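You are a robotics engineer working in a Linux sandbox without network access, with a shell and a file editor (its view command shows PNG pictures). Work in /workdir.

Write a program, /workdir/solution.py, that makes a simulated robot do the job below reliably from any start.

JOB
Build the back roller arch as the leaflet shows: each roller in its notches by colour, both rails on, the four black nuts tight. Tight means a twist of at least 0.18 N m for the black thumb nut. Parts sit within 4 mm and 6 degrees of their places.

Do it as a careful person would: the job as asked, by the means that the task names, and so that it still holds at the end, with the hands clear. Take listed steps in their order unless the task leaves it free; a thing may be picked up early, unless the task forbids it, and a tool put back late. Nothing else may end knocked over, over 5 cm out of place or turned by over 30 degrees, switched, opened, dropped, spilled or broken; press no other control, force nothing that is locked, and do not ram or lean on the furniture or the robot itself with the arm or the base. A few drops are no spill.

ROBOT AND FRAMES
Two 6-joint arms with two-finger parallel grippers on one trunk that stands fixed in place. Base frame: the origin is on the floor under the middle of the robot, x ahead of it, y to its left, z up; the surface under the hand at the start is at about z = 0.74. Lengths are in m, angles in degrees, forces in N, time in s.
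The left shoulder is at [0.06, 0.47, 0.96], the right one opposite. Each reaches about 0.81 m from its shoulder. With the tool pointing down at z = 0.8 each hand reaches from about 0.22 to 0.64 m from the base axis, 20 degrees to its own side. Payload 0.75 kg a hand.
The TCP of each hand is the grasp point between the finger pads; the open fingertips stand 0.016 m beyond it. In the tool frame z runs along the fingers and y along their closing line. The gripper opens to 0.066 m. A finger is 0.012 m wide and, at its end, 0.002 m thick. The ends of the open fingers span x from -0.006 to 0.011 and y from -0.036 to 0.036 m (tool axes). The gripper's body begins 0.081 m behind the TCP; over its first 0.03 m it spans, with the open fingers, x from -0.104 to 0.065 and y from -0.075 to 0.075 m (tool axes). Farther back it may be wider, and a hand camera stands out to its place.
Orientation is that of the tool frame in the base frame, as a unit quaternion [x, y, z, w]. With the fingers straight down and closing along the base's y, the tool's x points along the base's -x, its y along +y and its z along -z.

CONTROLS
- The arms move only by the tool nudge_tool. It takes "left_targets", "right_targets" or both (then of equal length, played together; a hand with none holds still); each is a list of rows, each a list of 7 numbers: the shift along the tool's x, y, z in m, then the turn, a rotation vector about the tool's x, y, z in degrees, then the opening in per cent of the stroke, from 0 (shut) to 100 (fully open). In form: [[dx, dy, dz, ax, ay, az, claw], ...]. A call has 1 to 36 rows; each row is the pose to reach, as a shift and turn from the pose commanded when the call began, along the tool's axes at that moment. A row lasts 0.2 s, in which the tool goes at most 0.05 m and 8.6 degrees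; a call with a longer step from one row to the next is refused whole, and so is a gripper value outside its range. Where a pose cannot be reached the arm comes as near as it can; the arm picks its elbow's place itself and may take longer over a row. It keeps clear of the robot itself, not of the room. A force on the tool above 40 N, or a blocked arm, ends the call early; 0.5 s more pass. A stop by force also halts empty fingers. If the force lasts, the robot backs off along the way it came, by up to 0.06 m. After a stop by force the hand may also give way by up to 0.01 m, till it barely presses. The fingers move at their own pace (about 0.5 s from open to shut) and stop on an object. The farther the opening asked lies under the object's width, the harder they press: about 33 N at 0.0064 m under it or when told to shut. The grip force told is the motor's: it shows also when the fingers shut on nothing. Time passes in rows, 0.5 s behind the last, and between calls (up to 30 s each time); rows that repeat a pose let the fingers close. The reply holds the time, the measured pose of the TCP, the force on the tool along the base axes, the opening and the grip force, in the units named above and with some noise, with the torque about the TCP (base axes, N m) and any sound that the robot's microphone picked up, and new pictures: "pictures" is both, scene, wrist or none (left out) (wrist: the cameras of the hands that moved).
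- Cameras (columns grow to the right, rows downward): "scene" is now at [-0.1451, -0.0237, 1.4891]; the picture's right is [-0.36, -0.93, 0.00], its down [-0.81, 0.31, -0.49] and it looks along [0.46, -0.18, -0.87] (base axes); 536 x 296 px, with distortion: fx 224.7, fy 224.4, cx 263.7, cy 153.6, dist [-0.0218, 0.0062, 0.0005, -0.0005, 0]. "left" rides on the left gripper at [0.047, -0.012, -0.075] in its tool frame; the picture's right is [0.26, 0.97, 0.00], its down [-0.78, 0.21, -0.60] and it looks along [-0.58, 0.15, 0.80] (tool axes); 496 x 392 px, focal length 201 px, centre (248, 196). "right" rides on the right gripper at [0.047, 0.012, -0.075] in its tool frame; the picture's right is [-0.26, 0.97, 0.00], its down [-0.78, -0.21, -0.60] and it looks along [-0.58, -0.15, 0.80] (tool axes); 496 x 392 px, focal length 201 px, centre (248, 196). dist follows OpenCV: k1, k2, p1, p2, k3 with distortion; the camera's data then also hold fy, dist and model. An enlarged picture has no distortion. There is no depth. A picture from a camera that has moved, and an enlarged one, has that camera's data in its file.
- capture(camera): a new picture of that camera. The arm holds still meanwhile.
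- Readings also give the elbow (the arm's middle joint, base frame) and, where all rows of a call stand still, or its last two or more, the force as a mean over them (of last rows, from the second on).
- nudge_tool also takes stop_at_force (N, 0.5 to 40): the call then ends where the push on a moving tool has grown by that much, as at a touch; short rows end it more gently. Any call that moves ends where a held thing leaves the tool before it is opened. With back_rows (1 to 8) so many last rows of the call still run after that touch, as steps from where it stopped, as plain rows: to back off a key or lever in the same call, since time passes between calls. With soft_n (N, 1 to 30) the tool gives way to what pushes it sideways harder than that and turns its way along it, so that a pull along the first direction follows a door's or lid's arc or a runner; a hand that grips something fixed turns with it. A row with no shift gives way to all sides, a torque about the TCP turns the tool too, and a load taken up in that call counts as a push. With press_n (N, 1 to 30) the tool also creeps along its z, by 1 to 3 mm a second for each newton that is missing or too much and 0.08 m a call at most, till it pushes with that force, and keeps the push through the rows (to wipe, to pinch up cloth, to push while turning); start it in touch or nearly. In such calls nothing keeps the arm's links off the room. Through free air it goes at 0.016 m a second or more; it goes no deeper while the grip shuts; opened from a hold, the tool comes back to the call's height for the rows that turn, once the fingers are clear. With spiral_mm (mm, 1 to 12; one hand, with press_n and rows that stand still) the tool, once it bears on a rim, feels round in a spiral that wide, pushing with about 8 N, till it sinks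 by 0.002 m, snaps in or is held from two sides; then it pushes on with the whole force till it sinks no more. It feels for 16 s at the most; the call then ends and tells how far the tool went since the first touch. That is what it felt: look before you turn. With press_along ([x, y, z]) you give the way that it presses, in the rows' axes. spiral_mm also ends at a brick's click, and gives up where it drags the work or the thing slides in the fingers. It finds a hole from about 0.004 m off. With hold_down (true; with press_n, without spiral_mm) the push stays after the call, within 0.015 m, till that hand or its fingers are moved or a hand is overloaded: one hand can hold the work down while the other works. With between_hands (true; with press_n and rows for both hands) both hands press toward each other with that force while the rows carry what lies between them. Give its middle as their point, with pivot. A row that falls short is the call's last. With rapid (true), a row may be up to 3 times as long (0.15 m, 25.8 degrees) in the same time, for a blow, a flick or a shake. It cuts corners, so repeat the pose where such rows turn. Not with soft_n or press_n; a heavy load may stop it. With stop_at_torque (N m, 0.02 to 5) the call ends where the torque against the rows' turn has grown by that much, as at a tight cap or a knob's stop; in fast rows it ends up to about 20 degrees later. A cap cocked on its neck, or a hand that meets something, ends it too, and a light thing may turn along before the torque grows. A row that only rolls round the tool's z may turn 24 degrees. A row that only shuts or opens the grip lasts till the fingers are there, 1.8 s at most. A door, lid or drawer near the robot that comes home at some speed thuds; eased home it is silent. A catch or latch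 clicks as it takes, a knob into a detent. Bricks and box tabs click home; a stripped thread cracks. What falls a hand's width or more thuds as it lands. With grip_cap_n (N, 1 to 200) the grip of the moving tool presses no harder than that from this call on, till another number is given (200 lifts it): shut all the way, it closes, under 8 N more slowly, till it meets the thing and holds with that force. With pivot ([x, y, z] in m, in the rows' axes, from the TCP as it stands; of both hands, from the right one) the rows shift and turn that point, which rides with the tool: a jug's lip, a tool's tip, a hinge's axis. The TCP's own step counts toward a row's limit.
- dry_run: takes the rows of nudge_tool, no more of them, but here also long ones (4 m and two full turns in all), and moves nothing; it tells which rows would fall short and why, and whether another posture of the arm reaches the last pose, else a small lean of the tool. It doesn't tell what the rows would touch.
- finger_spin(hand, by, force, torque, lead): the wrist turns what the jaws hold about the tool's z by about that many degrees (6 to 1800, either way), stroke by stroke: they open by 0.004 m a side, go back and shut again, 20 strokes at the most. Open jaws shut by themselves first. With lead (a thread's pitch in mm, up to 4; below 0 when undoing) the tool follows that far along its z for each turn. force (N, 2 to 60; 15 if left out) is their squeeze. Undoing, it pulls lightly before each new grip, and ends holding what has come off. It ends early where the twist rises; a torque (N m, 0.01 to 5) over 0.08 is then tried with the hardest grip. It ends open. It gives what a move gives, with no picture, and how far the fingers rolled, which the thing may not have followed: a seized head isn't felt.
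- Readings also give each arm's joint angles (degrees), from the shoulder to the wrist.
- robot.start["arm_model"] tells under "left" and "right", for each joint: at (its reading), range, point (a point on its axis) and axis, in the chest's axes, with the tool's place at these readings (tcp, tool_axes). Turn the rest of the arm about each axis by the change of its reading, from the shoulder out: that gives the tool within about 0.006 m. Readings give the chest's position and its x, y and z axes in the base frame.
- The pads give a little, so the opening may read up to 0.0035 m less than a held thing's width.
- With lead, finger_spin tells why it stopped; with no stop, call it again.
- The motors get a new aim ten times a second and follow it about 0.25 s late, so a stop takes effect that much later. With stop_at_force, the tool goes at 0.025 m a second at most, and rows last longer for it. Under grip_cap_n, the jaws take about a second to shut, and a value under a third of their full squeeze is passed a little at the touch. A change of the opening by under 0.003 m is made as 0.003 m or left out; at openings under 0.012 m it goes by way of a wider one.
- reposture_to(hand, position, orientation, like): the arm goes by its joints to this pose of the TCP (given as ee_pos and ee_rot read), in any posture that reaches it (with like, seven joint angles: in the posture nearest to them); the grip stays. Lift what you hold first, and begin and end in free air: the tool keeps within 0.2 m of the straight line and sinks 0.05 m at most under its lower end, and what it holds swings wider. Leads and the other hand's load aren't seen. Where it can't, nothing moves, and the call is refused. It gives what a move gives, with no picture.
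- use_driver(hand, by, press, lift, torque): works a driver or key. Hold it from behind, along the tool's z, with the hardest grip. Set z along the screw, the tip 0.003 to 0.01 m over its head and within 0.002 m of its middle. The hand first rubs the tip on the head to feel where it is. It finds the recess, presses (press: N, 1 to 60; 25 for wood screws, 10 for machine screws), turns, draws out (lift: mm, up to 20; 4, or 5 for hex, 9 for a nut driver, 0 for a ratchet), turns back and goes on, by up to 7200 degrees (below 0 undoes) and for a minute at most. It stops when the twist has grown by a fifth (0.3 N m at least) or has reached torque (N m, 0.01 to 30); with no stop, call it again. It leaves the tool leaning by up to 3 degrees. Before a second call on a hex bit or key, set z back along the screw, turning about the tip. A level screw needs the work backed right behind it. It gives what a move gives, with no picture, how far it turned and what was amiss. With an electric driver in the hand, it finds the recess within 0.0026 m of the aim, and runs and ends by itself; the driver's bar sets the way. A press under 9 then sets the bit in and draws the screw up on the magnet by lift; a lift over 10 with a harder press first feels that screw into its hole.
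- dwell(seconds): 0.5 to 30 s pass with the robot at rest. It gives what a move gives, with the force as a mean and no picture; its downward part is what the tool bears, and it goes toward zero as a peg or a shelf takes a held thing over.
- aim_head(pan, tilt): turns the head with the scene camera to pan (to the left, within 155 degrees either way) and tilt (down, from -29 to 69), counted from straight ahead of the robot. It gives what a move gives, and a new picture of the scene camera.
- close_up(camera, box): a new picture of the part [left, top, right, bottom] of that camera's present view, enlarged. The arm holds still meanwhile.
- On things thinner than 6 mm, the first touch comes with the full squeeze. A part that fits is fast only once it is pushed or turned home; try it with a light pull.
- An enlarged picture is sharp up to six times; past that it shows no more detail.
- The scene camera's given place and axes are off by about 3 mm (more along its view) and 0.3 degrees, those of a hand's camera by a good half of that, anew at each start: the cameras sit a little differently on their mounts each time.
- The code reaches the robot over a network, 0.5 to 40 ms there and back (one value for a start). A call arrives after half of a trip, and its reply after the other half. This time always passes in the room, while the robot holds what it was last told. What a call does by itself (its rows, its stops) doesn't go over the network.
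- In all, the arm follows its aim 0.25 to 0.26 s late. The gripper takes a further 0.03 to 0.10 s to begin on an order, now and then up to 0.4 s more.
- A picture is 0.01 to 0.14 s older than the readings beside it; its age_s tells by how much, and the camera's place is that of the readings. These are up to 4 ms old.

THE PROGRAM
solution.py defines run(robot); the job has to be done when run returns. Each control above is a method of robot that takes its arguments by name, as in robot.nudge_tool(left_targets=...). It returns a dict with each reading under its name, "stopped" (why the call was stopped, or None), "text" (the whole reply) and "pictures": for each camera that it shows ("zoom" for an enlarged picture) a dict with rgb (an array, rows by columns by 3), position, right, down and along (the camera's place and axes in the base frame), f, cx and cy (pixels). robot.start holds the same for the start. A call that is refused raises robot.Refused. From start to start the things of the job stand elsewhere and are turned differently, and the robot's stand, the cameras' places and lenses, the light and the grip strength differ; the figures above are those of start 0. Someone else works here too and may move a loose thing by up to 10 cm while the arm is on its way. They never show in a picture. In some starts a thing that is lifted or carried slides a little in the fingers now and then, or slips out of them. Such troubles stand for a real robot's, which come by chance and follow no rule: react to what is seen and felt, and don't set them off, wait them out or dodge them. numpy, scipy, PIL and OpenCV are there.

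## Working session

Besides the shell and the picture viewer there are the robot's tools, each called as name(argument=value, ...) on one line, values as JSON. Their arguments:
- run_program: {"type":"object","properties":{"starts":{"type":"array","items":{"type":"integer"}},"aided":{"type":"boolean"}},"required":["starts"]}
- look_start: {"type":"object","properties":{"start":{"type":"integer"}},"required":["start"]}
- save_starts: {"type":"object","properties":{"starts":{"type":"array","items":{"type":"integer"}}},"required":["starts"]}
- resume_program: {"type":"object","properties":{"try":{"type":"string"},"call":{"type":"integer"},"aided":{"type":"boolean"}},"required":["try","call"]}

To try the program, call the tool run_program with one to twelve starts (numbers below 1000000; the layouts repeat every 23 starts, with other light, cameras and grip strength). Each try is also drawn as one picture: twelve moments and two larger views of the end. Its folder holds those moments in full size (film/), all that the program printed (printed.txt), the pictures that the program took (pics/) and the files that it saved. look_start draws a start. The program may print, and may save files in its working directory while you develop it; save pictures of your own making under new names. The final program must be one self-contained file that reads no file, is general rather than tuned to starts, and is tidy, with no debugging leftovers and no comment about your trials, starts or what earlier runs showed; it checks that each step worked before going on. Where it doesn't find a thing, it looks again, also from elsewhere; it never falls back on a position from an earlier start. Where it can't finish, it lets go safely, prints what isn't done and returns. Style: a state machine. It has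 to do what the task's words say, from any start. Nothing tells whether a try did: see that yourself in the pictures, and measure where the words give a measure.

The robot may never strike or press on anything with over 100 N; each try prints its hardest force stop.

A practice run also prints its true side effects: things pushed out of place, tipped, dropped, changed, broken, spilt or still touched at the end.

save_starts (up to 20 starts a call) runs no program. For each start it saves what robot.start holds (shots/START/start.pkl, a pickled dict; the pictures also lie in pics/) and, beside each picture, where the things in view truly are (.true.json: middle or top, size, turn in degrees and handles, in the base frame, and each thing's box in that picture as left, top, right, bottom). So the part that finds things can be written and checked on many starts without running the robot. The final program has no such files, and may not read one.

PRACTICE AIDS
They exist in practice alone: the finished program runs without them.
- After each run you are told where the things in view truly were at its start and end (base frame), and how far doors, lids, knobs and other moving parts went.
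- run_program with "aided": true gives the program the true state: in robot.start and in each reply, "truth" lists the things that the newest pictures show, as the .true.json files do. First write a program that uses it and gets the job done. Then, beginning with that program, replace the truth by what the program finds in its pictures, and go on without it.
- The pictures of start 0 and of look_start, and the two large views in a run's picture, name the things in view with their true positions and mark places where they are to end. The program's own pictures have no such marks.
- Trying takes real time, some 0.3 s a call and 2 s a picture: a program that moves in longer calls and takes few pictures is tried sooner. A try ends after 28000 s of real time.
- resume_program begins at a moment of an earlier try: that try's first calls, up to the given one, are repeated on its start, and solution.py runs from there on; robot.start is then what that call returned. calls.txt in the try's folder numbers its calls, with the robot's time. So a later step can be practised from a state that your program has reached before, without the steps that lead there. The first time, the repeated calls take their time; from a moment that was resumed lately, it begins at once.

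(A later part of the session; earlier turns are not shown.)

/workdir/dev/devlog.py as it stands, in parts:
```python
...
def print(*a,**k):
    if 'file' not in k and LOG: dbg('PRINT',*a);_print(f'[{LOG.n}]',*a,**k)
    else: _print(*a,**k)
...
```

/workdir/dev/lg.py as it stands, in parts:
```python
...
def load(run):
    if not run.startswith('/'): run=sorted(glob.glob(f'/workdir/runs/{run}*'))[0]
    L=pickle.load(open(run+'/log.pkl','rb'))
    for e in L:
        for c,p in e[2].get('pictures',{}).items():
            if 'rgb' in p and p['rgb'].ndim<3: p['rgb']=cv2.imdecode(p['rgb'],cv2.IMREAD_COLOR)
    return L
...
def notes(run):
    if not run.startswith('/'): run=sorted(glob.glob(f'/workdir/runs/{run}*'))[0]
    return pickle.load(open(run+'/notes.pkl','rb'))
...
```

```bash
cd /workdir/dev; cat p1_kin.py p2_shapes.py
```

```text
"""Builds the back roller arch: six rollers by colour, two keeper rails, four thumb nuts.

Poses are 4x4 matrices in the base frame; lengths are in m and angles in rad.
"""
import functools
import itertools
from collections import Counter, namedtuple

import cv2
import numpy as np
from scipy.optimize import linear_sum_assignment
from scipy.spatial import ConvexHull
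from scipy.spatial.transform import Rotation

DEG = np.pi / 180
MM = 1e-3
SIDES = {"left": 1.0, "right": -1.0}
TABLE_Z = 0.74
RANDOM = np.random.default_rng(0)


class Trouble(Exception):
    """A step did not work out."""


class Stopped(Trouble):
    """A move ended early."""


def cheapest(options, what):
    """The option whose first item, its cost, is the least."""
    best = min(options, key=lambda option: option[0], default=[np.inf])
    if not np.isfinite(best[0]):
        raise Trouble(f"no way to reach the {what}")
    return best


# ---------------------------------------------------------------- poses

def rot(vector):
    return cv2.Rodrigues(np.asarray(vector, float))[0]


def rotvec(matrix):
    return Rotation.from_matrix(matrix).as_rotvec()


def pose(position=(0, 0, 0), turn=(0, 0, 0)):
    """A pose from a position and a rotation vector or matrix."""
    out = np.eye(4)
    out[:3, 3] = position
    out[:3, :3] = turn if np.ndim(turn) == 2 else rot(turn)
    return out


HALF_TURN = pose(turn=(0, 0, np.pi))


def flat(x, y, yaw, z=TABLE_Z):
    return pose((x, y, z), (0, 0, yaw))


def inv(t):
    return pose(-t[:3, :3].T @ t[:3, 3], t[:3, :3].T)


def apply(t, points):
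    return np.asarray(points) @ t[:3, :3].T + t[:3, 3]


def shifted(t, shift):
    """The pose moved along the base axes."""
    return pose(shift) @ t


def raised(t, height):
    return shifted(t, (0, 0, height))


def backed(tool, way):
    return tool @ pose((0, 0, -way))


def turned(t, point, angle):
    """The pose turned about the upright through a point."""
    return pose(point, (0, 0, angle)) @ pose(np.negative(point)) @ t


def twist(t):
    """Shift and rotation vector of a pose, as six numbers."""
    return np.r_[t[:3, 3], rotvec(t[:3, :3])]


def untwist(six):
    return pose(six[:3], six[3:])


def adjoint(t):
    """Takes a small twist in the pose's own axes to the same twist in the base frame."""
    r = t[:3, :3]
    return np.block([[r, np.cross(t[:3, 3], r.T).T], [np.zeros((3, 3)), r]])


def blend(a, b, share):
    return a @ untwist(twist(inv(a) @ b) * share)


def yaw_of(t):
    return np.arctan2(t[1, 0], t[0, 0])


def wrap(angle, period=2 * np.pi):
    return (angle + period / 2) % period - period / 2


def unit(v):
    v = np.asarray(v, float)
    return v / (np.linalg.norm(v, axis=-1, keepdims=True) + 1e-12)


def tilt_of(t):
    return np.arccos(np.clip(t[2, 2], -1, 1))


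def apart(a, b):
    return np.linalg.norm(a[:3, 3] - b[:3, 3])


# ---------------------------------------------------------------- kinematics

ELBOW = np.array([0.05955, 0.0, 0.3])
UPPER_ARM, FOREARM, HAND = np.linalg.norm(ELBOW), 0.3, 0.1998
ELBOW_SET = np.arctan2(ELBOW[0], ELBOW[2])
JOINT_LOW = np.array([-170, -100, 24, -110, 12, -170]) * DEG
JOINT_HIGH = np.array([170, 68.5, 165, 110, 118, 170]) * DEG
JOINT_SLACK = np.array([4, 1, 6, 25, 7, 4]) * DEG  # how far a move may pass the limits that plans keep to
DOWN = np.diag([-1.0, 1.0, -1.0])


def shoulder(side):
    return np.array([0.06, 0.47 * SIDES[side], 0.96])


def chain(side, q):
    """The tool's pose and the six joints' axes and places at joint angles q."""
    s = -SIDES[side]
    swung = rot((0, 0, s * q[0]))
    upper = swung @ rot((0, q[1], 0))
    fore = upper @ rot((0, q[2], 0))
    rolled = fore @ rot((0, 0, s * q[3]))
    hand = rolled @ rot((0, q[4], 0)) @ rot((0, 0, s * q[5]))
    elbow = shoulder(side) + upper @ ELBOW
    wrist = elbow + FOREARM * fore[:, 2]
    axes = np.array([s * swung[:, 2], swung[:, 1], swung[:, 1], s * fore[:, 2], rolled[:, 1], s * hand[:, 2]])
    places = np.array([shoulder(side), shoulder(side), elbow, wrist, wrist, wrist])
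    return pose(wrist + HAND * hand[:, 2], hand), axes, places


def forward(side, q):
    return chain(side, q)[0]


def inverse(side, tool):
    """Joint angles (elbow up) for a tool pose, or for the nearest one if the arm is too short."""
    s = -SIDES[side]
    x, y, z = tool[:3, 3] - HAND * tool[:3, 2] - shoulder(side)
    cosine = (x * x + y * y + z * z - UPPER_ARM ** 2 - FOREARM ** 2) / (2 * UPPER_ARM * FOREARM)
    cosine = np.clip(cosine, -1, np.cos(10 * DEG))
    bend, turn = np.arccos(cosine), np.arctan2(y, x)
    lean = np.arctan2(np.hypot(x, y), z) - np.arctan2(FOREARM * np.sin(bend), UPPER_ARM + FOREARM * cosine)
    m = (rot((0, 0, turn)) @ rot((0, lean + bend, 0))).T @ tool[:3, :3]
    return np.array([s * turn, lean - ELBOW_SET, bend + ELBOW_SET, s * np.arctan2(m[1, 2], m[0, 2]),
                     np.arccos(np.clip(m[2, 2], -1, 1)), s * np.arctan2(m[2, 1], -m[2, 0])])


def levers(side, q):
    """For each joint, the levers of weights at the elbow, the wrist and the TCP."""
    tool, axes, places = chain(side, q)
    arms = np.array([places[2], places[3], tool[:3, 3]])[None] - places[:, None]
    out = (np.cross(arms, (0, 0, -1.0)) * axes[:, None]).sum(-1)
    out[3:, 0] = 0
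    return out


def read_joints(side, reply):
    """The joint angles, made finer than their readings with the places of the elbow and the TCP."""
    q = np.delete(reply[side + "_joint angles"], 2) * DEG
    tool, axes, places = chain(side, q)
    told = Rotation.from_quat(reply[side + "_ee_rot"]).as_matrix()
    at_elbow = np.cross(axes, places[2] - places).T * [1, 1, 0, 0, 0, 0]
    slopes = np.vstack([np.cross(axes, tool[:3, 3] - places).T * 6, at_elbow * 6, axes.T * 0.7, np.eye(6)])
    misses = np.r_[(reply[side + "_ee_pos"] - tool[:3, 3]) * 6, (reply[side + "_elbow"] - places[2]) * 6,
                   rotvec(told @ tool[:3, :3].T) * 0.7, np.zeros(6)]
    return q + np.linalg.lstsq(slopes, misses, rcond=None)[0]
# ---------------------------------------------------------------- shapes of the parts (drawn in mm)

def line(a, b, count):
    """Points along an edge, each followed by its tangent."""
    a, b = np.array(a, float), np.array(b, float)
    share = ((np.arange(count) + 0.5) / count * 0.8 + 0.1)[:, None]
    return np.hstack([a + share * (b - a), np.tile(unit(b - a), (count, 1))])


def ring(centre, axis, radius, count):
    first = unit(np.cross(axis, (0.6, 0.64, 0.48)))
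    second = np.cross(unit(axis), first)
    angle = np.arange(count)[:, None] * 2 * np.pi / count
    return np.hstack([centre + radius * (np.cos(angle) * first + np.sin(angle) * second),
                      np.cos(angle) * second - np.sin(angle) * first])


def flanks(a, b, radius, eye, count):
    """The outline of a rod as seen from the eye."""
    a, b = np.array(a, float), np.array(b, float)
    along = unit(b - a)
    out = eye - a - along * ((eye - a) @ along)
    near = min(radius / (np.linalg.norm(out) + 1e-9), 0.99)
    sides = [radius * (near * unit(out) + k * np.sqrt(1 - near ** 2) * np.cross(along, unit(out))) for k in (1, -1)]
    return np.vstack([line(a + side, b + side, count) for side in sides])


def horizon(centre, radius, eye, count):
    """The outline of a ball as seen from the eye."""
    out = eye - centre
    near = min(radius / np.linalg.norm(out), 0.99)
    return ring(centre + radius * near * unit(out), out, radius * np.sqrt(1 - near ** 2), count)


def fourfold(edges):
    return np.vstack([np.vstack(edges) * [u, v, 1, u, v, 1] for u in (1, -1) for v in (1, -1)])


def solid(points):
    """The convex body round these points, in m."""
    return ConvexHull(np.array(points, float) * MM)


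def box(xs, ys, zs):
    return solid(list(itertools.product(xs, ys, zs)))


def rod(a, b, radius):
    return solid(np.vstack([ring(end, np.subtract(b, a), radius, 10)[:, :3] for end in (a, b)]))


def arc(u):
    """How far the arch stands above its flat ends."""
    rise, half = 41.5, 148.4
    radius = (half ** 2 + rise ** 2) / (2 * rise)
    return np.maximum(0, rise - radius + np.sqrt(radius ** 2 - np.square(u)))


def arc_edge(start, end, v, base, count):
    edge = line((start, v, 0), (end, v, 0), count)
    edge[:, 2] = base + arc(edge[:, 0])
    edge[:, 5] = arc(edge[:, 0] + 0.5) - arc(edge[:, 0] - 0.5)
    return edge


class Shape:
    """Edges to fit, convex solids that hide things, and spots that show the part's colour."""
    REST_Z, WEIGHT, AXIS = TABLE_Z, 0.0, 0
    TUMBLES = [(0, 0, 0, 0)]  # ways to lie after a fall: roll, pitch and their deviations, in degrees

    def __init__(self, solids, spots=()):
        faces = [np.unique(np.round(body.equations, 6), axis=0) for body in solids]
        self.faces, self.firsts = np.vstack(faces), np.cumsum([0] + [len(some) for some in faces[:-1]])
        self.hulls = [body.points[body.vertices] for body in solids]
        self.corners, self.spots = np.vstack(self.hulls), np.array(spots) * MM

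    def skin(self):
        """Points of the coloured solids, each with a direction in which it stands out farthest."""
        hulls = [hull for hull in self.hulls if np.ptp(hull, axis=0).min() > 8 * MM]
        ways = unit(RANDOM.normal(size=(len(hulls), 200, 3)))
        points = np.vstack([hull[(some @ hull.T).argmax(1)] for hull, some in zip(hulls, ways)])
        ways = ways.reshape(-1, 3)
        free = np.flatnonzero(self.depths(points + 5 * MM * ways) < -3 * MM)
        some = RANDOM.permutation(free)[:160]
        return points[some], ways[some]

    def hides(self, eye, points, grown):
        """Which of the points (own axes) lie behind or within the solids, grown by so much."""
        at_eye = self.faces @ np.r_[eye, 1] - grown
        change = (points - eye) @ self.faces[:, :3].T
        crossing = -at_eye / np.where(np.abs(change) < 1e-12, 1e-12, change)
        enters = np.maximum.reduceat(np.where(change < -1e-12, crossing, 0), self.firsts, axis=1)
        leaves = np.minimum.reduceat(np.where(change < -1e-12, 1, crossing), self.firsts, axis=1)
        return (np.maximum(enters, 0) < np.minimum(leaves, 1)).any(1)

    def depths(self, points):
        """How deep the points (own axes) lie within the solids; below zero outside, down to -0.02."""
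        near = ((points > self.corners.min(0) - 0.02) & (points < self.corners.max(0) + 0.02)).all(1)
        out = np.full(len(points), -0.02)
        heights = points[near] @ self.faces[:, :3].T + self.faces[:, 3]
        out[near] = np.maximum(-np.maximum.reduceat(heights, self.firsts, axis=1).min(1), -0.02)
        return out

    def differs(self, a, b):
        """Whether two poses are told apart, given that the part looks the same after a half turn about its z."""
        alike = np.abs(np.diag(inv(a) @ b))[self.AXIS] > 0.9 and a[:3, 2] @ b[:3, 2] > 0.7
        return apart(a, b) > 0.015 or not alike


class Frame(Shape):
    """x runs along the arch, y across it; the origin is on the table."""
    LENGTH, OUTER, INNER, FOOT, FLAT, BAR, BAR_TOP = 180.0, 64.0, 48.2, 2.8, 20.2, 150.0, 17.0
    NOTCHES, NOTCH_HALF = ((24.0, 49.7), (72.0, 41.1), (120.0, 23.7)), 4.8
    STUD, STUD_RADIUS, STUD_TOP = (165.1, 56.0), 2.9, 41.1

    def __init__(self):
        half, sides = self.NOTCH_HALF, (self.INNER, self.OUTER)
        cuts = [u + k * half for u, _ in self.NOTCHES for k in (-1, 1)]
        teeth = list(zip([0] + cuts[1::2], cuts[::2] + [148.4])) + [(148.4, self.LENGTH)]
        edges = [arc_edge(a, b, v, self.FLAT, int((b - a) / 6) + 1) for v in sides for a, b in teeth]
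        for (u, floor), k in itertools.product(self.NOTCHES, (-half, half)):
            lip = self.FLAT + arc(u + k)
            edges += [line((u + k, v, floor), (u + k, v, lip - 1), 2) for v in sides]
            edges += [line((u + k, self.INNER, lip), (u + k, self.OUTER, lip), 3)]
        edges += [line((u - half, v, floor), (u + half, v, floor), 2) for u, floor in self.NOTCHES for v in sides]
        end = self.LENGTH
        edges += [line((0, self.OUTER, self.FOOT), (end, self.OUTER, self.FOOT), 16),
                  line((0, self.INNER, self.FOOT), (self.BAR, self.INNER, self.FOOT), 12),
                  line((end, self.INNER, self.FLAT), (end, self.OUTER, self.FLAT), 4),
                  line((end, self.OUTER, self.FOOT), (end, self.OUTER, self.FLAT), 4)]
        edges += [line((u, 0, z), (u, self.INNER, z), 7) for u in (self.BAR, end) for z in (self.FOOT, self.BAR_TOP)]
        edges += [ring((*self.STUD, self.STUD_TOP), (0, 0, 1), self.STUD_RADIUS, 10)]
        self.fixed = fourfold(edges)
        self.studs = [(u * self.STUD[0], v * self.STUD[1]) for u in (1, -1) for v in (1, -1)]
        solids = [rod((*stud, self.FLAT), (*stud, self.STUD_TOP - 0.5), 2.3) for stud in self.studs]
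        for k in (1, -1):
            solids += [box((k * self.BAR, k * end), (-self.INNER, self.INNER), (self.FOOT, self.BAR_TOP))]
            for wall in np.outer((1, -1), sides):
                solids += [solid([(k * u, v, z) for u in (a - 1e-3, (a + b) / 2, b) for v in wall
                                  for z in (self.FOOT, self.FLAT + arc(u))]) for a, b in teeth]
                solids += [box((k * (u - half), k * (u + half)), wall, (self.FOOT, floor))
                           for u, floor in self.NOTCHES]
        stations = (-170, -140, -96, -48, 0, 48, 96, 140, 170)
        spots = [(u, v, z) for u in stations for v in (-56, 56) for z in (9, 15 + arc(u))]
        spots += [(u, v, 10) for u in (-165, 165) for v in (-30, 0, 30)]
        super().__init__(solids, spots)

    def edges(self, eye):
        return np.vstack([self.fixed] + [flanks((*stud, self.FLAT), (*stud, self.STUD_TOP - 1), self.STUD_RADIUS, eye, 6)
                                         for stud in self.studs])


class Roller(Shape):
    """y runs along the axle; the origin is in the waist."""
    BALL, BALL_AT, WAIST, AXLE, END = 21.8, 26.0, 10.0, 3.9, 62.0
    REST_Z, WEIGHT, AXIS = TABLE_Z + 0.026, 0.4, 1
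    TUMBLES = [(0, 0, 5, 0), (0, 0, 35, 0)]

    def __init__(self):
        slices = np.linspace(-1.25, 1.25, 6)
        ball = np.vstack([ring((0, self.BALL * np.sin(a), 0), (0, 1, 0), self.BALL * np.cos(a), 12)[:, :3]
                          for a in slices])
        solids = [solid(ball + (0, k * self.BALL_AT, 0)) for k in (1, -1)]
        solids += [rod((0, -10, 0), (0, 10, 0), self.WAIST), rod((0, -61, 0), (0, 61, 0), 3.3)]
        spots = [(x, y, 0) for x in (-12, 0, 12) for y in (-36, -26, -16, 16, 26, 36)] + [(0, 0, 3)] * 4
        super().__init__(solids, spots)

    def edges(self, eye):
        edges = [flanks((0, -6, 0), (0, 6, 0), self.WAIST, eye, 4)]
        for k in (1, -1):
            edges += [horizon(np.array([0, k * self.BALL_AT, 0]), self.BALL, eye, 40),
                      flanks((0, k * 47, 0), (0, k * (self.END - 1), 0), self.AXLE, eye, 6),
                      ring((0, k * self.END, 0), (0, 1, 0), 0.85 * self.AXLE, 8)]
        return np.vstack(edges)


class Rail(Shape):
    """x runs along the rail; the origin is in the plane of the flat ends' undersides."""
    LENGTH, HALF, THICK, HOLE, HOLE_RADIUS = 180.0, 8.0, 8.6, 165.1, 3.7
    WEIGHT = 0.3
    TUMBLES = [(0, 0, 0, 0), (90, 0, 0, 0), (0, 0, 8, 6), (90, 0, 45, 6)]

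    def __init__(self):
        end, half = self.LENGTH, self.HALF
        edges = [arc_edge(-18, end + 18, half, z, 36) for z in (0, self.THICK)]
        edges += [line((end, 0, z), (end, half, z), 3) for z in (0, self.THICK)]
        edges += [line((end, half, 0), (end, half, self.THICK), 3)]
        holes = [ring((k * self.HOLE, 0, z), (0, 0, 1), self.HOLE_RADIUS, 16) for k in (1, -1) for z in (0, self.THICK)]
        self.fixed = np.vstack([fourfold(edges)] + holes)
        joints = np.r_[-end, np.linspace(-148.4, 148.4, 13), end]
        solids = [solid([(u, v, arc(u) + z) for u in ends for v in (-half, half) for z in (0.3, self.THICK)])
                  for ends in zip(joints, joints[1:])]
        super().__init__(solids, [(u, v, 5 + arc(u)) for u in np.linspace(-172, 172, 19) for v in (-3, 3)])

    def edges(self, eye):
        return self.fixed


class Nut(Shape):
    """A knob on a boss; the origin is in the middle of the underside."""
    RADIUS, TOP, KNOB, BOSS, BORE = 12.5, 14.0, 5.0, 8.0, 3.1
    AXIS, TUMBLES = 2, [(0, 0, 0, 0), (180, 0, 0, 0), (90, 0, 5, 0), (90, 0, 60, 0)]

    def __init__(self):
        solids = [rod((0, 0, self.KNOB), (0, 0, self.TOP), self.RADIUS), rod((0, 0, 0), (0, 0, self.KNOB), self.BOSS)]
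        super().__init__(solids, np.vstack([ring((0, 0, 9), (0, 0, 1), radius, 8)[:, :3] for radius in (4, 10)]))

    def edges(self, eye):
        rings = [(self.TOP, self.RADIUS, 36), (self.KNOB, self.RADIUS, 36), (self.TOP, self.BORE, 20)]
        sides = [flanks((0, 0, self.KNOB), (0, 0, self.TOP), self.RADIUS, eye, 5)]
        if unit(eye)[2] < 0.35:
            rings += [(0, self.BOSS, 24), (self.KNOB, self.BOSS, 24), (0, self.BORE, 20)]
            sides += [flanks((0, 0, 0), (0, 0, self.KNOB), self.BOSS, eye, 3)]
        return np.vstack([ring((0, 0, z), (0, 0, 1), radius, count) for z, radius, count in rings] + sides)


class Hand(Shape):
    """The fingers at some opening, in the tool's axes; with the gripper's body and wrist for other cameras."""

    def __init__(self, gap, whole=False):
        tip = np.array([(x, y + gap / MM / 2, 17) for x in (-2, 5, 12) for y in (0, 3)])
        root = np.array([(x, y + gap / MM / 2, -62) for x in (-11, 10, 30) for y in (0, 36)])
        sides = np.array([(1, 1, 1), (1, -1, 1)])
        self.probes = np.vstack([np.vstack(np.linspace(tip, root, 20)) * side for side in sides]) * MM
        solids = [solid(np.vstack([tip, root]) * side) for side in sides]
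        if whole:
            solids += [box((-105, 75), (-78, 78), (-150, -60)), box((-60, 60), (-60, 60), (-260, -150))]
        super().__init__(solids)


def grid(*axes):
    return np.array(list(itertools.product(*axes)))


FRAME, ROLLER, RAIL, NUT = Frame(), Roller(), Rail(), Nut()
fingers = functools.lru_cache(Hand)
GRIPPER_BODY = np.vstack([grid(np.linspace(-104, 65, 12), np.linspace(-75, 75, 11), [-81]),
                          grid((-104, 77), (-75, -25, 25, 75), (-111, -150)),
                          grid([63], (-33, 0, 33), [-62]), grid([77], (-33, 0, 33), [-81])]) * MM
```

```bash
cd /workdir/dev; cat p3_belief.py p4_vision.py; grep -h tighten ../runs/024_*/dbg.txt | cut -c1-150
```

```text
# ---------------------------------------------------------------- what is known of the poses

def spread(shift, turn, about=np.eye(4)):
    """The covariance of a pose, from deviations in mm and degrees (one value or three) in the axes of about."""
    root = adjoint(about) * np.r_[np.broadcast_to(shift, 3) * MM, np.broadcast_to(turn, 3) * DEG]
    return root @ root.T


class Belief:
    """One Kalman filter over the errors of the arms and cameras and the poses of the parts."""

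    def __init__(self):
        self.cov = np.zeros((0, 0))
        self.members = []

    def add(self, member, doubt):
        first = len(self.cov)
        self.cov = np.pad(self.cov, (0, len(doubt)))
        self.cov[first:, first:] = doubt
        self.members.append(member)
        return slice(first, len(self.cov))

    def snapshot(self):
        return self.cov.copy(), [member.mean.copy() for member in self.members]

    def restore(self, snapshot):
        self.cov = snapshot[0].copy()
        for member, mean in zip(self.members, snapshot[1]):
            member.mean = mean.copy()

    def fade(self, slot, kept, doubt):
        """Keeps a share of what is known of a slot and adds fresh doubt."""
        self.cov[slot] *= kept
        self.cov[:, slot] *= kept
        self.cov[slot, slot] += doubt

    def relative(self, a, b):
        """The pose of b as seen from a, and how it hangs on the state."""
        (pose_a, slopes_a), (pose_b, slopes_b) = a.state(), b.state()
        return inv(pose_a) @ pose_b, adjoint(inv(pose_b)) @ (slopes_b - slopes_a)

    def expect(self, a, b):
        mean, slopes = self.relative(a, b)
        return mean, slopes @ self.cov @ slopes.T

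    def learn(self, a, b, mean, cov):
        """Takes in a better estimate of the pose of b as seen from a."""
        _, slopes = self.relative(a, b)
        before = slopes @ self.cov @ slopes.T
        gain = np.linalg.solve(before, slopes @ self.cov).T
        self.cov -= gain @ (before - cov) @ gain.T
        self.cov = (self.cov + self.cov.T) / 2
        for _ in range(3):
            step = gain @ twist(inv(self.relative(a, b)[0]) @ mean)
            for member in self.members:
                member.correct(step[member.slot])


class Body:
    """A pose in doubt that rides on a parent (None for the room)."""

    def __init__(self, belief, doubt, mean=np.eye(4), parent=None):
        self.belief, self.mean, self.parent = belief, mean, parent
        self.slot = belief.add(self, doubt)

    @property
    def pose(self):
        return self.parent.pose @ self.mean if self.parent else self.mean

    def state(self):
        base, slopes = self.parent.state() if self.parent else (np.eye(4), np.zeros((6, len(self.belief.cov))))
        slopes[:, self.slot] = adjoint(base @ self.mean)
        return base @ self.mean, slopes

    def correct(self, step):
        self.mean = self.mean @ untwist(step)

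    def put(self, place, doubt, parent=None):
        """Forgets what was known and takes this pose in the base frame instead."""
        self.parent, self.mean = parent, inv(parent.pose) @ place if parent else place
        self.belief.fade(self.slot, 0, doubt)

    def loosen(self, doubt):
        self.belief.fade(self.slot, 1, doubt)


def camera_pose(picture):
    axes = Rotation.from_matrix(np.c_[picture["right"], picture["down"], picture["along"]])
    return pose(picture["position"], axes.as_matrix())


# ---------------------------------------------------------------- pictures

def ramp(x, low, high):
    return np.clip((x - low) / (high - low), 0, 1)


# How well a pixel fits each colour, from its lightness, warmth and greenness (logarithms, against the table's).
COLOURS = {
    "wood": lambda light, warm, green: ramp(warm, 0.2, 0.4) * ramp(green, -0.025, 0.01),
    "beige": lambda light, warm, green: ramp(warm, 0.15, 0.3) * ramp(green, -0.025, 0.01) * ramp(light, -0.7, 0.1),
    "brown": lambda light, warm, green: ramp(warm, 0.12, 0.3) * ramp(green, 0.005, -0.025),
    "teal": lambda light, warm, green: ramp(warm, -0.3, -0.55),
    "black": lambda light, warm, green: ramp(light, -0.15, -0.8) * ramp(np.abs(warm + 0.1), 0.35, 0.18),
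}


class View:
    """A picture without distortion and the camera that took it."""

    def __init__(self, picture, camera, hand=None):
        self.camera, self.hand, self.maps = camera, hand, {}
        self.f, self.centre = picture["f"], np.array([picture["cx"], picture["cy"]])
        rgb = picture["rgb"].astype(np.float32)
        self.size = np.array(rgb.shape[1::-1])
        logs = np.log(cv2.GaussianBlur(rgb, (0, 0), 0.8) + 4)
        self.tones = logs @ np.float32([[1 / 3, 1, -0.5], [1 / 3, 0, 1], [1 / 3, -1, -0.5]])
        table = self.table_tone()
        self.tones -= table
        levels = 140 * np.log(cv2.GaussianBlur(rgb, (0, 0), 0.7) / float(np.exp(table[0])) + 0.4)
        grey = levels @ np.float32([0.3, 0.55, 0.15])
        self.layers = np.dstack([grey, 1.4 * (levels[..., 0] - grey), 1.4 * (levels[..., 2] - grey)])

    def project(self, points):
        return points[..., :2] / np.maximum(points[..., 2:], 1e-3) * self.f + self.centre

    def rays(self, pixels):
        return np.c_[(pixels - self.centre) / self.f, np.ones(len(pixels))]

    def on_level(self, pixels, z):
        """Where these pixels' rays meet a level plane."""
        place = self.camera.pose
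        rays = self.rays(pixels) @ place[:3, :3].T
        return place[:3, 3] + rays * ((z - place[2, 3]) / np.minimum(rays[:, 2], -1e-6))[:, None]

    def shows(self, points):
        """Which points (camera axes) fall within the picture and clear of the camera's own fingers."""
        pixels = self.project(points)
        shown = (points[:, 2] > 0.02) & (pixels > 3).all(1) & (pixels < self.size - 3).all(1)
        if self.hand:
            mount = self.camera.mean
            shown &= ~self.hand.hides(mount[:3, 3], apply(mount, points), 0.5 * MM)
        return shown

    def sample(self, image, pixels):
        at = np.clip(pixels, 0, self.size - 1).astype(int)
        return image[..., at[..., 1], at[..., 0]]

    def table_tone(self):
        pixels = RANDOM.random((2500, 2)) * self.size
        hits = self.on_level(pixels, TABLE_Z)
        likely = (np.abs(hits[:, 0] - 0.55) < 0.22) & (np.abs(hits[:, 1]) < 0.5) & self.shows(self.rays(pixels))
        tones = self.sample(self.tones.transpose(2, 0, 1), pixels[likely] if likely.sum() > 50 else pixels).T
        tint = np.abs(tones[:, 1] - 0.12)
        grey = tones[tint <= max(0.12, np.percentile(tint, 30))]
        return np.median(grey[grey[:, 0] >= np.percentile(grey[:, 0], 30)], axis=0)

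    def colour(self, name):
        return COLOURS[name](*self.tones.transpose(2, 0, 1))

    def covered(self, things):
        """The pixels that the fingers or these shapes at their places take up."""
        columns, rows = (np.arange(1.5, size + 1.5, 3) for size in self.size)
        rays, place = self.rays(grid(rows, columns)[:, ::-1]), self.camera.pose
        taken = ~self.shows(rays)
        for shape, at in things:
            taken |= shape.hides(apply(inv(at), place[:3, 3]), apply(inv(at) @ place, 2 * rays), 1.5 * MM)
        return np.kron(taken.reshape(len(rows), -1), np.ones((3, 3), bool))[:self.size[1], :self.size[0]]

    def edge_maps(self, colour):
        """For eight directions across an edge, how clear an edge lies near each pixel next to that colour."""
        near = cv2.dilate(self.colour(colour), np.ones((5, 5)))
        across, down = (cv2.Sobel(self.layers, -1, *order) / 8 for order in ((1, 0), (0, 1)))
        xx, xy, yy = (across ** 2).sum(-1), (across * down).sum(-1), (down ** 2).sum(-1)
        power = [np.sqrt(np.abs(xx * np.cos(a) ** 2 + xy * np.sin(2 * a) + yy * np.sin(a) ** 2))
                 for a in np.arange(8) * np.pi / 8]
        return np.array([cv2.GaussianBlur(np.tanh(np.maximum(power[k] - 1.5 * power[k - 4], 0) / 6) * near, (0, 0), 1.8)
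                         for k in range(8)])

    def nearest_edges(self, pixels, normals, sigma):
        """How far along each normal the likeliest edge lies, and how clear it is."""
        reach = int(2.5 * sigma.max()) + 2
        steps = np.arange(-reach, reach + 0.1, 0.5)
        at = pixels[:, None] + normals[:, None] * steps[:, None] - 0.5
        aside = (normals[:, ::-1] * (-1, 1))[:, None]
        profile = sum(cv2.remap(self.layers, np.float32(at + k * aside), None, cv2.INTER_LINEAR,
                                borderMode=cv2.BORDER_REPLICATE) for k in (-1, 0, 1)) / 3
        slope = np.linalg.norm(profile[:, 2:] - profile[:, :-2], axis=-1)
        before, here, after = slope[:, :-2], slope[:, 1:-1], slope[:, 2:]
        score = (here >= before) * (here > after) * np.tanh(here / 10) * np.exp(-0.5 * (steps[2:-2] / sigma[:, None]) ** 2)
        best = np.arange(len(score)), score.argmax(1)
        a, b, c = before[best], here[best], after[best]
        offsets = steps[2:-2][best[1]] + np.clip(0.25 * (a - c) / np.minimum(a - 2 * b + c, -1e-6), -0.5, 0.5)
        return offsets, ramp(b, 2, 9) * (score[best] > 0.02)


class Fit:
    """Fits a shape's edges to a picture, from a guess of its pose (camera axes) with a covariance."""

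    def __init__(self, view, shape, colour, guess, cov, covers):
        self.view, self.guess, self.prior = view, guess, np.linalg.inv(cov)
        self.shape, self.covers = shape, covers
        self.pose, self.cov, self.quality, self.count = guess, cov, 0.0, 0
        self.choose_edges(guess)
        pixels, normals, slopes, _, shown = self.project(guess)
        if shown.sum() < 12:
            return
        doubt = np.percentile(np.sqrt(np.einsum("nij,jk,nik->n", slopes[shown], cov, slopes[shown])), 80)
        starts = [guess]
        if doubt > 3:
            starts += self.likely_starts(colour, pixels[shown], normals[shown], slopes[shown] @ np.linalg.cholesky(cov))
        best = max((self.refine(start, min(doubt, 3.5), 5) for start in starts), key=lambda result: result[0])[1]
        self.choose_edges(best)
        _, self.pose, self.cov, self.quality, self.count = self.refine(best, 1.2, 3)
        self.tint = self.coloured(colour)

    def uncovered(self, eye, points):
        seen = np.ones(len(points), bool)
        for shape, from_own in self.covers:
            seen[seen] = ~shape.hides(apply(from_own, eye), apply(from_own, points[seen]), 0.6 * MM)
        return seen

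    def coloured(self, colour):
        """How well the part's colour shows where it should."""
        spots = apply(self.pose, self.shape.spots[self.uncovered(inv(self.pose)[:3, 3], self.shape.spots)])
        pixels = self.view.project(spots[self.view.shows(spots)])
        fits = COLOURS[colour](*self.view.sample(self.view.tones.transpose(2, 0, 1), pixels))
        return fits.mean() if len(fits) > 3 else 1.0

    def choose_edges(self, place):
        eye = inv(place)[:3, 3]
        edges = self.shape.edges(eye / MM)
        points = edges[:, :3] * MM
        seen = np.abs(self.view.project(apply(place, points)) - self.view.size / 2) < self.view.size / 2 + 25
        edges, points = edges[seen.all(1)], points[seen.all(1)]
        seen = ~self.shape.hides(eye, points, -0.45 * MM)
        seen[seen] = self.uncovered(eye, points[seen])
        self.points, self.tangents = points[seen], edges[seen, 3:]

    def project(self, place):
        """The edge points' pixels, normals, motions with the pose, and pixels to a m, and which are shown."""
        points = apply(place, self.points)
        scale = self.view.f / np.maximum(points[:, 2], 0.01)
        by_shift = (place[:2, :3] - points[:, :2, None] / np.maximum(points[:, 2:, None], 0.01) * place[2, :3])
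        by_shift *= scale[:, None, None]
        slopes = np.concatenate([by_shift, np.cross(self.points[:, None], by_shift)], axis=2)
        normals = unit(np.einsum("nij,nj->ni", by_shift, self.tangents))[:, ::-1] * (-1, 1)
        return self.view.project(points), normals, slopes, scale, self.view.shows(points)

    def likely_starts(self, colour, pixels, normals, slopes):
        """Tries many poses within the doubt against the picture's edges."""
        if colour not in self.view.maps:
            self.view.maps[colour] = self.view.edge_maps(colour)
        maps = self.view.maps[colour]
        some = RANDOM.permutation(len(pixels))[:130]
        pixels, slopes = pixels[some], slopes[some].reshape(-1, 6)
        ways = np.round(np.arctan2(normals[some, 1], normals[some, 0]) / np.pi * 8).astype(int) % 8

        def score(trials):
            at = np.clip(pixels + (trials @ slopes.T).reshape(len(trials), -1, 2), 0, self.view.size - 1).astype(int)
            return maps[ways, at[..., 1], at[..., 0]].mean(1) * np.exp(-0.012 * (trials ** 2).sum(1))

        trials = RANDOM.normal(size=(4000, 6)) * 1.3
        trials = trials[np.argsort(-score(trials))[:60]]
        fine = np.linalg.cholesky(np.linalg.inv(slopes.T @ slopes / len(pixels) / 2.5 ** 2 + 4 * np.eye(6)))
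        trials, scores = climb(trials, score, fine, 10)
        kept = distinct(trials, scores, lambda a, b: np.sqrt(np.mean((slopes @ (a - b)) ** 2)) > 2.5, 3)
        return [self.guess @ untwist(np.linalg.cholesky(np.linalg.inv(self.prior)) @ trial) for trial in kept]

    def refine(self, place, doubt, rounds):
        for done in range(rounds):
            pixels, normals, slopes, scale, shown = self.project(place)
            if shown.sum() < 12:
                return 0.0, place, self.cov, 0.0, 0
            pixels, normals, slopes, scale = pixels[shown], normals[shown], slopes[shown], scale[shown]
            noise = np.hypot(0.45, 0.2 * MM * scale)
            sigma = np.hypot(1.6 * noise, doubt * 0.6 ** done)
            offsets, clear = self.view.nearest_edges(pixels, normals, sigma)
            slopes = np.einsum("ni,nij->nj", normals, slopes)
            strayed, step = twist(inv(self.guess) @ place), np.zeros(6)
            for inner in range(4):
                misses = offsets - slopes @ step
                weights = clear / (1 + (misses / sigma * (1 + 0.4 * inner)) ** 2) / noise ** 2 * min(1, 60 / len(clear))
                information = slopes.T @ (slopes * weights[:, None]) + self.prior
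                step = np.linalg.solve(information, slopes.T @ (weights * offsets) - self.prior @ strayed)
            place = place @ untwist(step)
        quality = np.mean(clear * np.exp(-0.5 * ((offsets - slopes @ step) / (1.6 * noise)) ** 2))
        merit = quality * np.exp(-0.008 * (strayed + step) @ self.prior @ (strayed + step))
        return merit, place, np.linalg.inv(information), quality, len(clear)


def climb(trials, score, steps, rounds):
    """Improves each trial by random steps that shrink."""
    scores = score(trials)
    for done in range(rounds):
        moved = trials + RANDOM.normal(size=(6,) + trials.shape) @ steps.T * 0.87 ** done
        pool = np.concatenate([trials[None], moved])
        marks = np.vstack([scores, score(moved.reshape(-1, trials.shape[1])).reshape(6, -1)])
        best = marks.argmax(0), np.arange(len(trials))
        trials, scores = pool[best], marks[best]
    return trials, scores


def distinct(trials, scores, differ, count):
    kept = []
    for trial in trials[np.argsort(-scores)]:
        if len(kept) < count and all(differ(trial, other) for other in kept):
            kept.append(trial)
    return kept


def hunt(view, shape, fits, count, tumbled):
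    """Poses at which the pixels' fits are high within the shape's outline and low round it, the likeliest first.

    A trial is x, y, a lift off the table, and yaw, roll and pitch.
    """
    pixels = np.argwhere(fits > 0.6)[:, ::-1] + 0.5
    hits = view.on_level(pixels, shape.REST_Z + 0.01)
    pixels = pixels[(np.abs(hits[:, 0] - 0.55) < 0.3) & (np.abs(hits[:, 1]) < 0.6)]
    if len(pixels) < 10:
        return []
    to_camera, eye, smooth = inv(view.camera.pose), view.camera.pose[:3, 3], cv2.GaussianBlur(fits, (0, 0), 1)
    outmost = shape.corners[ConvexHull(shape.corners).vertices]
    skin, ways = shape.skin

    def placed(trials):
        turns = Rotation.from_euler("ZXY", trials[:, 3:]).as_matrix()
        heights = shape.REST_Z + np.abs(trials[:, 2]) + outmost[:, 2].min() - (turns[:, 2] @ outmost.T).min(1)
        return np.c_[trials[:, :2], heights], turns

    def shown(points, origins, turns):
        at = view.project(points @ (to_camera[:3, :3] @ turns).transpose(0, 2, 1) + apply(to_camera, origins)[:, None])
        return np.where(((at > 0) & (at < view.size)).all(-1), view.sample(smooth, at), 0.4)

    def score(trials):
        at = placed(trials)
        outline = np.abs(np.einsum("ni,nij->nj", unit(eye - at[0]), at[1]) @ ways.T) < 0.4
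        contrast = 0.5 * shown(skin - 3 * MM * ways, *at) - 0.7 * shown(skin + 4 * MM * ways, *at)
        return 0.5 * shown(shape.spots, *at).mean(1) + (contrast * outline).sum(1) / outline.sum(1) - np.abs(trials[:, 2])

    trials = np.zeros((24000 if tumbled else 8000, 6))
    trials[:, 3] = RANDOM.random(len(trials)) * 2 * np.pi
    if tumbled:
        tumbles = RANDOM.choice(shape.TUMBLES, len(trials)) * DEG
        trials[:, 4:] = RANDOM.normal(tumbles[:, :2], tumbles[:, 2:])
        trials[:, 2] = np.maximum(0, RANDOM.uniform(-0.1, 0.065, len(trials)))
    origins, turns = placed(trials)
    spots = origins + np.einsum("nij,nj->ni", turns, RANDOM.choice(shape.spots, len(trials)))
    trials[:, :2] = (view.on_level(RANDOM.choice(pixels, len(trials)), spots[:, 2]) - spots)[:, :2]
    trials = trials[np.argsort(-shown(shape.spots, *placed(trials)).mean(1))[:len(trials) // 4]]
    size = np.abs(shape.spots).max(0)
    turn = 0.004 / np.maximum(size, 0.02)
    steps = np.r_[0.004, 0.004, 0.004 * tumbled, turn.min(), turn[1] * tumbled, turn[0] * tumbled * (shape is not ROLLER)]
    trials = trials[np.argsort(-score(trials))]
    cells = np.round(trials[:, :2] / 0.03) @ (1, 1000)
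    crowded = np.tril(cells[:1500, None] == cells[:1500]).sum(1) > (60 if tumbled else 15)
    trials, scores = climb(trials[:1500][~crowded][:300], score, np.diag(steps), 12)
    places = np.array([pose(*at) for at in zip(*placed(trials))])
    return distinct(places[scores > 0.35], scores[scores > 0.35], shape.differs, count)

[460 t946] tighten [14 19 26 23 27 30]
[655 t1408] tighten [15 10  9 18 19 25 25 31]
[835 t1842] tighten [22 29 29]
[1063 t2386] tighten [13  9  8 23 28 27 32]
[844 t1454] tighten [11 17 20 22 34 33]
[1004 t1840] tighten [26 31]
[1167 t2255] tighten [ 7 12 21 31 28]
[1290 t2596] tighten [21 30 34]
[483 t963] tighten [27 27 29 28]
[617 t1324] tighten [23 19 15 17 10  9 15 26 35]
[741 t1646] tighten [17 19  9  1 16 21 26 27 29]
[962 t2176] tighten [15 21 13 16  2 11 12 23 23 23 31 25 22 16 16 12 -1 19 22]
[503 t1010] tighten [14 23 35]
[637 t1358] tighten [17 20 23 19  7 17 22 26 34]
[822 t1818] tighten [24 15 27 26 31]
[958 t2175] tighten [24 24 32]
[493 t1011] tighten [31 24 28 24 12  9  3 13 20 31 28]
[618 t1337] tighten [13 20 27 32]
[869 t1893] tighten [28 24 23 15 10  5 19 21 33 33]
[1014 t2264] tighten [12 16 22 26 27 29 33]
[554 t1068] tighten [17 17 20 25 21 18 16 16 14 25 32]
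[663 t1363] tighten [23 28 30]
[880 t1877] tighten [ 9 -2 -3 11  3 17 26 16 29 31]
[1079 t2357] tighten [27 25 22 25 20 18 12 20 30 33]
[547 t1047] tighten [25 13 12 14 32 28]
[731 t1470] tighten [23 21 15 16 23 26 34]
[849 t1784] tighten [23 23 24 25 41]
[1097 t2339] tighten [23 18 17 12 12 16 23 28 30]
[459 t972] tighten [26 21 19 17  6  4  2 11 20 21 32 18 15 11 15  3  7  8 18]
[614 t1353] tighten [ 1  4 13 24 21 25 27 24 12 13  5 10  6 11 15 18 25 19 17]
[777 t1738] tighten [11 10  8  3 17 19 20 29 25 21 21 14 10  9  5 17 20 27 24]
[912 t2081] tighten [24 17 10  6  0  5 10 23 23 27 28 20 17 14  5  2  0  8 20]
[734 t1309] tighten [-4 -3  1  3 -3  3  0  4  3 -3 -1  4 -1  2 -1  0  1  6  1]
[772 t1395] tighten [ 8 16 36 33]
[925 t1763] tighten [37 43]
[1069 t2073] tighten [ 3 -5  1 -1  2  1  0 -2  2  2  5  3 -3  0 -2  5 -1  0  7]
[1143 t2258] tighten [21 22 28 36]
[1266 t2595] tighten [37 38]
[502 t961] tighten [17 23 23 23 28 23 18 17 20 14  8 13 24 21 24 23 14 19 14]
[638 t1304] tighten [ 8  7  4 11 20 23 27 31]
[841 t1773] tighten [16 10 16 21 22 31 31]
[994 t2153] tighten [13 15 18 19 23 19 33 17 18  7 19 10  8 10 25 32]
[532 t1038] tighten [20 25 29 33]
[675 t1402] tighten [21 22 28 28]
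[866 t1837] tighten [19 15 14  8 20 21 22 30 38]
[1003 t2194] tighten [16  7 14 23 25 30 35]
[445 t899] tighten [26 28 28]
[666 t1390] tighten [31 18 16 12 19  8 14 30 28]
[780 t1701] tighten [22 16 26 20 31 35]
[1007 t2225] tighten [25 21 27 29 18 10  4 11  5 17 24 22 27 29  9 14 16 23  1]
```

```bash
cd /workdir/dev; cat lg.py | head -30; cat q9.py; cat > q10.py <<'E'
import glob,sys,pickle,numpy as np
from lg import *
allq=[]
for d in sorted(glob.glob('../runs/024_*')+glob.glob('../runs/02[0-3]_*')):
    try: N=pickle.load(open(glob.glob(d+'/**/notes.pkl',recursive=True)[0],'rb'))
    except Exception as e: continue
    q=[(n[1],n[3]) for n in N if n[0]=='track' and n[2]=='frame']
    qs=np.array([x[1] for x in q]); 
    if len(qs)==0: continue
    print(d[8:],len(qs),'nan',np.isnan(qs).sum(),'low',[(a,round(float(b),2)) for a,b in q if b<0.52])
E
python3 q10.py
```

```text
import pickle,cv2,numpy as np,glob
def load(run):
    if not run.startswith('/'): run=sorted(glob.glob(f'/workdir/runs/{run}*'))[0]
    L=pickle.load(open(run+'/log.pkl','rb'))
    for e in L:
        for c,p in e[2].get('pictures',{}).items():
            if 'rgb' in p and p['rgb'].ndim<3: p['rgb']=cv2.imdecode(p['rgb'],cv2.IMREAD_COLOR)
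    return L
def pic(L,i): return list(L[i][2]['pictures'].values())[0]
def mont(ims,cols,out='/workdir/v/a.png',sc=1,labels=None):
    o=[]
    for k,im in enumerate(ims):
        im=np.ascontiguousarray(im[...,::-1])
        if sc!=1: im=cv2.resize(im,None,fx=sc,fy=sc,interpolation=cv2.INTER_CUBIC if sc>1 else cv2.INTER_AREA)
        if labels is not None: cv2.putText(im,str(labels[k]),(3,14),cv2.FONT_HERSHEY_SIMPLEX,0.5,(0,255,255),1)
        o.append(im)
    h=max(i.shape[0] for i in o); w=max(i.shape[1] for i in o)
    rows=(len(o)+cols-1)//cols
    M=np.zeros((rows*h,cols*w,3),np.uint8)
    for k,i in enumerate(o): M[k//cols*h:k//cols*h+i.shape[0],k%cols*w:k%cols*w+i.shape[1]]=i
    cv2.imwrite(out,M)
def show(L,idx,cols=4,sc=1,out='/workdir/v/a.png'):
    mont([pic(L,i)['rgb'] for i in idx],cols,out,sc,idx)
def notes(run):
    if not run.startswith('/'): run=sorted(glob.glob(f'/workdir/runs/{run}*'))[0]
    return pickle.load(open(run+'/notes.pkl','rb'))
def over(run,idx=None,cols=4,sc=1,dots=True,out='/workdir/v/a.png',pr=False):
    L=load(run);N=notes(run);ims=[]
    allp=[i for i,e in enumerate(L) if e[0] in('capture','close_up')]
    if idx is None: idx=allp
from lg import *
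import glob
from collections import defaultdict
D=defaultdict(list)
for run in sorted(glob.glob('/workdir/runs/024*')):
    L=pickle.load(open(run+'/log.pkl','rb'));N=notes(run)
    sc={i for i,e in enumerate(L) if e[0]=='close_up' and e[1]['camera']=='scene' and i>100}
    tr={n[1] for n in N if n[0]=='track' and n[2]=='frame' and n[3]>.5}
    for i in sc&tr:
        ns=[n for n in N if n[1]==i and n[0] in('fit','track')];k=[j for j,n in enumerate(ns) if n[0]=='track'][0]
        for n in ns[:k]:
            if n[4]>40: D[n[2]].append(n[3])
for k,v in D.items(): print(k,len(v),np.percentile(v,[0,1,5,50]).round(2))
020_start0 222 nan 14 low [(640, 0.0)]
020_start17 2 nan 0 low []
020_start19 182 nan 35 low []
020_start2 336 nan 13 low []
020_start20 133 nan 6 low []
020_start5 275 nan 41 low [(813, 0.28)]
020_start7 231 nan 22 low []
020_start9 125 nan 0 low [(143, 0.33)]
022_start17 259 nan 23 low []
022_start19 261 nan 25 low [(575, 0.44), (584, 0.1)]
022_start2 239 nan 20 low [(477, 0.28), (487, 0.43)]
022_start20 219 nan 23 low []
022_start8 101 nan 11 low []
022_start9 237 nan 19 low []
023_start2 96 nan 6 low []
024_start48 233 nan 14 low []
024_start49 326 nan 17 low [(15, 0.52)]
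024_start50 212 nan 18 low [(351, 0.41)]
024_start54 235 nan 15 low [(350, 0.34)]
024_start56 245 nan 14 low [(321, 0.3), (505, 0.13), (632, 0.49)]
024_start57 257 nan 21 low []
024_start58 253 nan 18 low [(391, 0.28)]
024_start59 217 nan 20 low [(627, 0.43)]
024_start61 314 nan 27 low []
024_start62 235 nan 17 low [(646, 0.5), (656, 0.32)]
024_start64 256 nan 21 low []
024_start68 230 nan 16 low []
```

```bash
cd /workdir/dev; cat > q10.py <<'E'
import glob,sys,pickle,numpy as np
for d in sorted(glob.glob('../runs/024_*')+glob.glob('../runs/02[0-3]_*')+glob.glob('../runs/01[5-9]_*')):
    try: N=pickle.load(open(glob.glob(d+'/**/notes.pkl',recursive=True)[0],'rb'))
    except Exception as e: continue
    q=[(n[1],n[3]) for n in N if n[0]=='track' and n[2]=='frame' and not np.isnan(n[3])]
    bad=[(a[0],round(float(a[1]),2),b[0],round(float(b[1]),2)) for a,b in zip(q,q[1:]) if a[1]<0.5 and b[1]<0.5]
    if bad: print(d,bad)
E
python3 q10.py; grep -h "PRINT Trouble" ../runs/02[0-4]*/dbg.txt | sed 's/^\[[^]]*\]//' | sort | uniq -c; grep -l "is not where it was" ../runs/0*/dbg.txt | wc -l;  grep -h "is not where it was" ../runs/0*/dbg.txt
```

```text
../runs/016_start3 [(507, 0.11, 517, 0.41)]
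../runs/017_start6 [(1066, 0.35, 1069, 0.22)]
../runs/022_start2 [(477, 0.28, 487, 0.43)]
     24  PRINT Trouble: a pose is out of reach
      5  PRINT Trouble: no way to reach the far rail
      1  PRINT Trouble: no way to reach the far right nut
      3  PRINT Trouble: no way to reach the frame
      1  PRINT Trouble: no way to reach the left teal roller
      4  PRINT Trouble: no way to reach the near stud
      6  PRINT Trouble: no way to reach the next place
      1  PRINT Trouble: stopped in row 11 (right hand): the held thing left the tool; the commanded pose is now the measured one
      2  PRINT Trouble: stopped in row 7 (left hand): the held thing left the tool; the commanded pose is now the measured one
      1  PRINT Trouble: stopped in row 8 (left hand): the held thing left the tool; the commanded pose is now the measured one
      1  PRINT Trouble: stopped in row 9 (right hand): the held thing left the tool; the commanded pose is now the measured one
      1  PRINT Trouble: the beige roller does not go into its notches
      1  PRINT Trouble: the black roller does not go into its notches
      1  PRINT Trouble: the black roller is not in its notches
      3  PRINT Trouble: the frame is not where it was
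      1  PRINT Trouble: the nut has swung round in the fingers
      4  PRINT Trouble: the nut is not on its stud
      9  PRINT Trouble: the nut is not where it was
      7  PRINT Trouble: the rail does not go over the studs
      2  PRINT Trouble: the teal roller does not go into its notches
14
[511 t906] PRINT Trouble: the nut is not where it was
[520 t926] PRINT Trouble: the nut is not where it was
[529 t946] PRINT Trouble: the nut is not where it was
[538 t966] PRINT Trouble: the nut is not where it was
[547 t986] PRINT Trouble: the nut is not where it was
[556 t1007] PRINT Trouble: the nut is not where it was
[565 t1027] PRINT Trouble: the nut is not where it was
[350 t592] PRINT Trouble: the nut is not where it was
[522 t994] PRINT Trouble: the nut is not where it was
[530 t1012] PRINT Trouble: the nut is not where it was
[538 t1031] PRINT Trouble: the nut is not where it was
[545 t1049] PRINT Trouble: the nut is not where it was
[552 t1067] PRINT Trouble: the nut is not where it was
[559 t1084] PRINT Trouble: the nut is not where it was
[566 t1102] PRINT Trouble: the nut is not where it was
[573 t1119] PRINT Trouble: the nut is not where it was
[580 t1136] PRINT Trouble: the nut is not where it was
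[587 t1153] PRINT Trouble: the nut is not where it was
[594 t1171] PRINT Trouble: the nut is not where it was
[26 t60] PRINT Trouble: the black roller is not where it was
[33 t80] PRINT Trouble: the black roller is not where it was
[40 t100] PRINT Trouble: the black roller is not where it was
[47 t121] PRINT Trouble: the black roller is not where it was
[54 t141] PRINT Trouble: the black roller is not where it was
[61 t162] PRINT Trouble: the black roller is not where it was
[68 t182] PRINT Trouble: the black roller is not where it was
[75 t201] PRINT Trouble: the black roller is not where it was
[82 t220] PRINT Trouble: the black roller is not where it was
[89 t238] PRINT Trouble: the black roller is not where it was
[96 t257] PRINT Trouble: the black roller is not where it was
[103 t276] PRINT Trouble: the black roller is not where it was
[110 t294] PRINT Trouble: the black roller is not where it was
[119 t316] PRINT Trouble: the black roller is not where it was
[573 t1080] PRINT Trouble: the nut is not where it was
[702 t1362] PRINT Trouble: the nut is not where it was
[168 t348] PRINT Trouble: the teal roller is not where it was
[177 t372] PRINT Trouble: the teal roller is not where it was
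[187 t398] PRINT Trouble: the teal roller is not where it was
[118 t240] PRINT Trouble: the black roller is not where it was
[127 t264] PRINT Trouble: the black roller is not where it was
[236 t478] PRINT Trouble: the frame is not where it was
[201 t420] PRINT Trouble: the frame is not where it was
[202 t407] PRINT Trouble: the frame is not where it was
[770 t1731] PRINT Trouble: the nut is not where it was
[683 t1450] PRINT Trouble: the nut is not where it was
[699 t1487] PRINT Trouble: the nut is not where it was
[759 t1617] PRINT Trouble: the nut is not where it was
[779 t1661] PRINT Trouble: the nut is not where it was
[798 t1703] PRINT Trouble: the nut is not where it was
[812 t1763] PRINT Trouble: the nut is not where it was
[49 t1592] PRINT Trouble: the nut is not where it was
[365 t629] PRINT Trouble: the nut is not where it was
```

```bash
cd /workdir/runs/024_start59; ls . film | head -40; cat printed.txt
```

```text
.:
calls.txt
dbg.txt
film
film.png
log.pkl
notes.pkl
pics
printed.txt
solution.py

film:
00_0s.png
01_52s.png
02_117s.png
03_192s.png
04_309s.png
05_467s.png
06_722s.png
07_901s.png
08_1113s.png
09_1372s.png
10_1796s.png
11_2095s.png
[920] The arch is built.
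[920] t 2094.1 cpu 152
```

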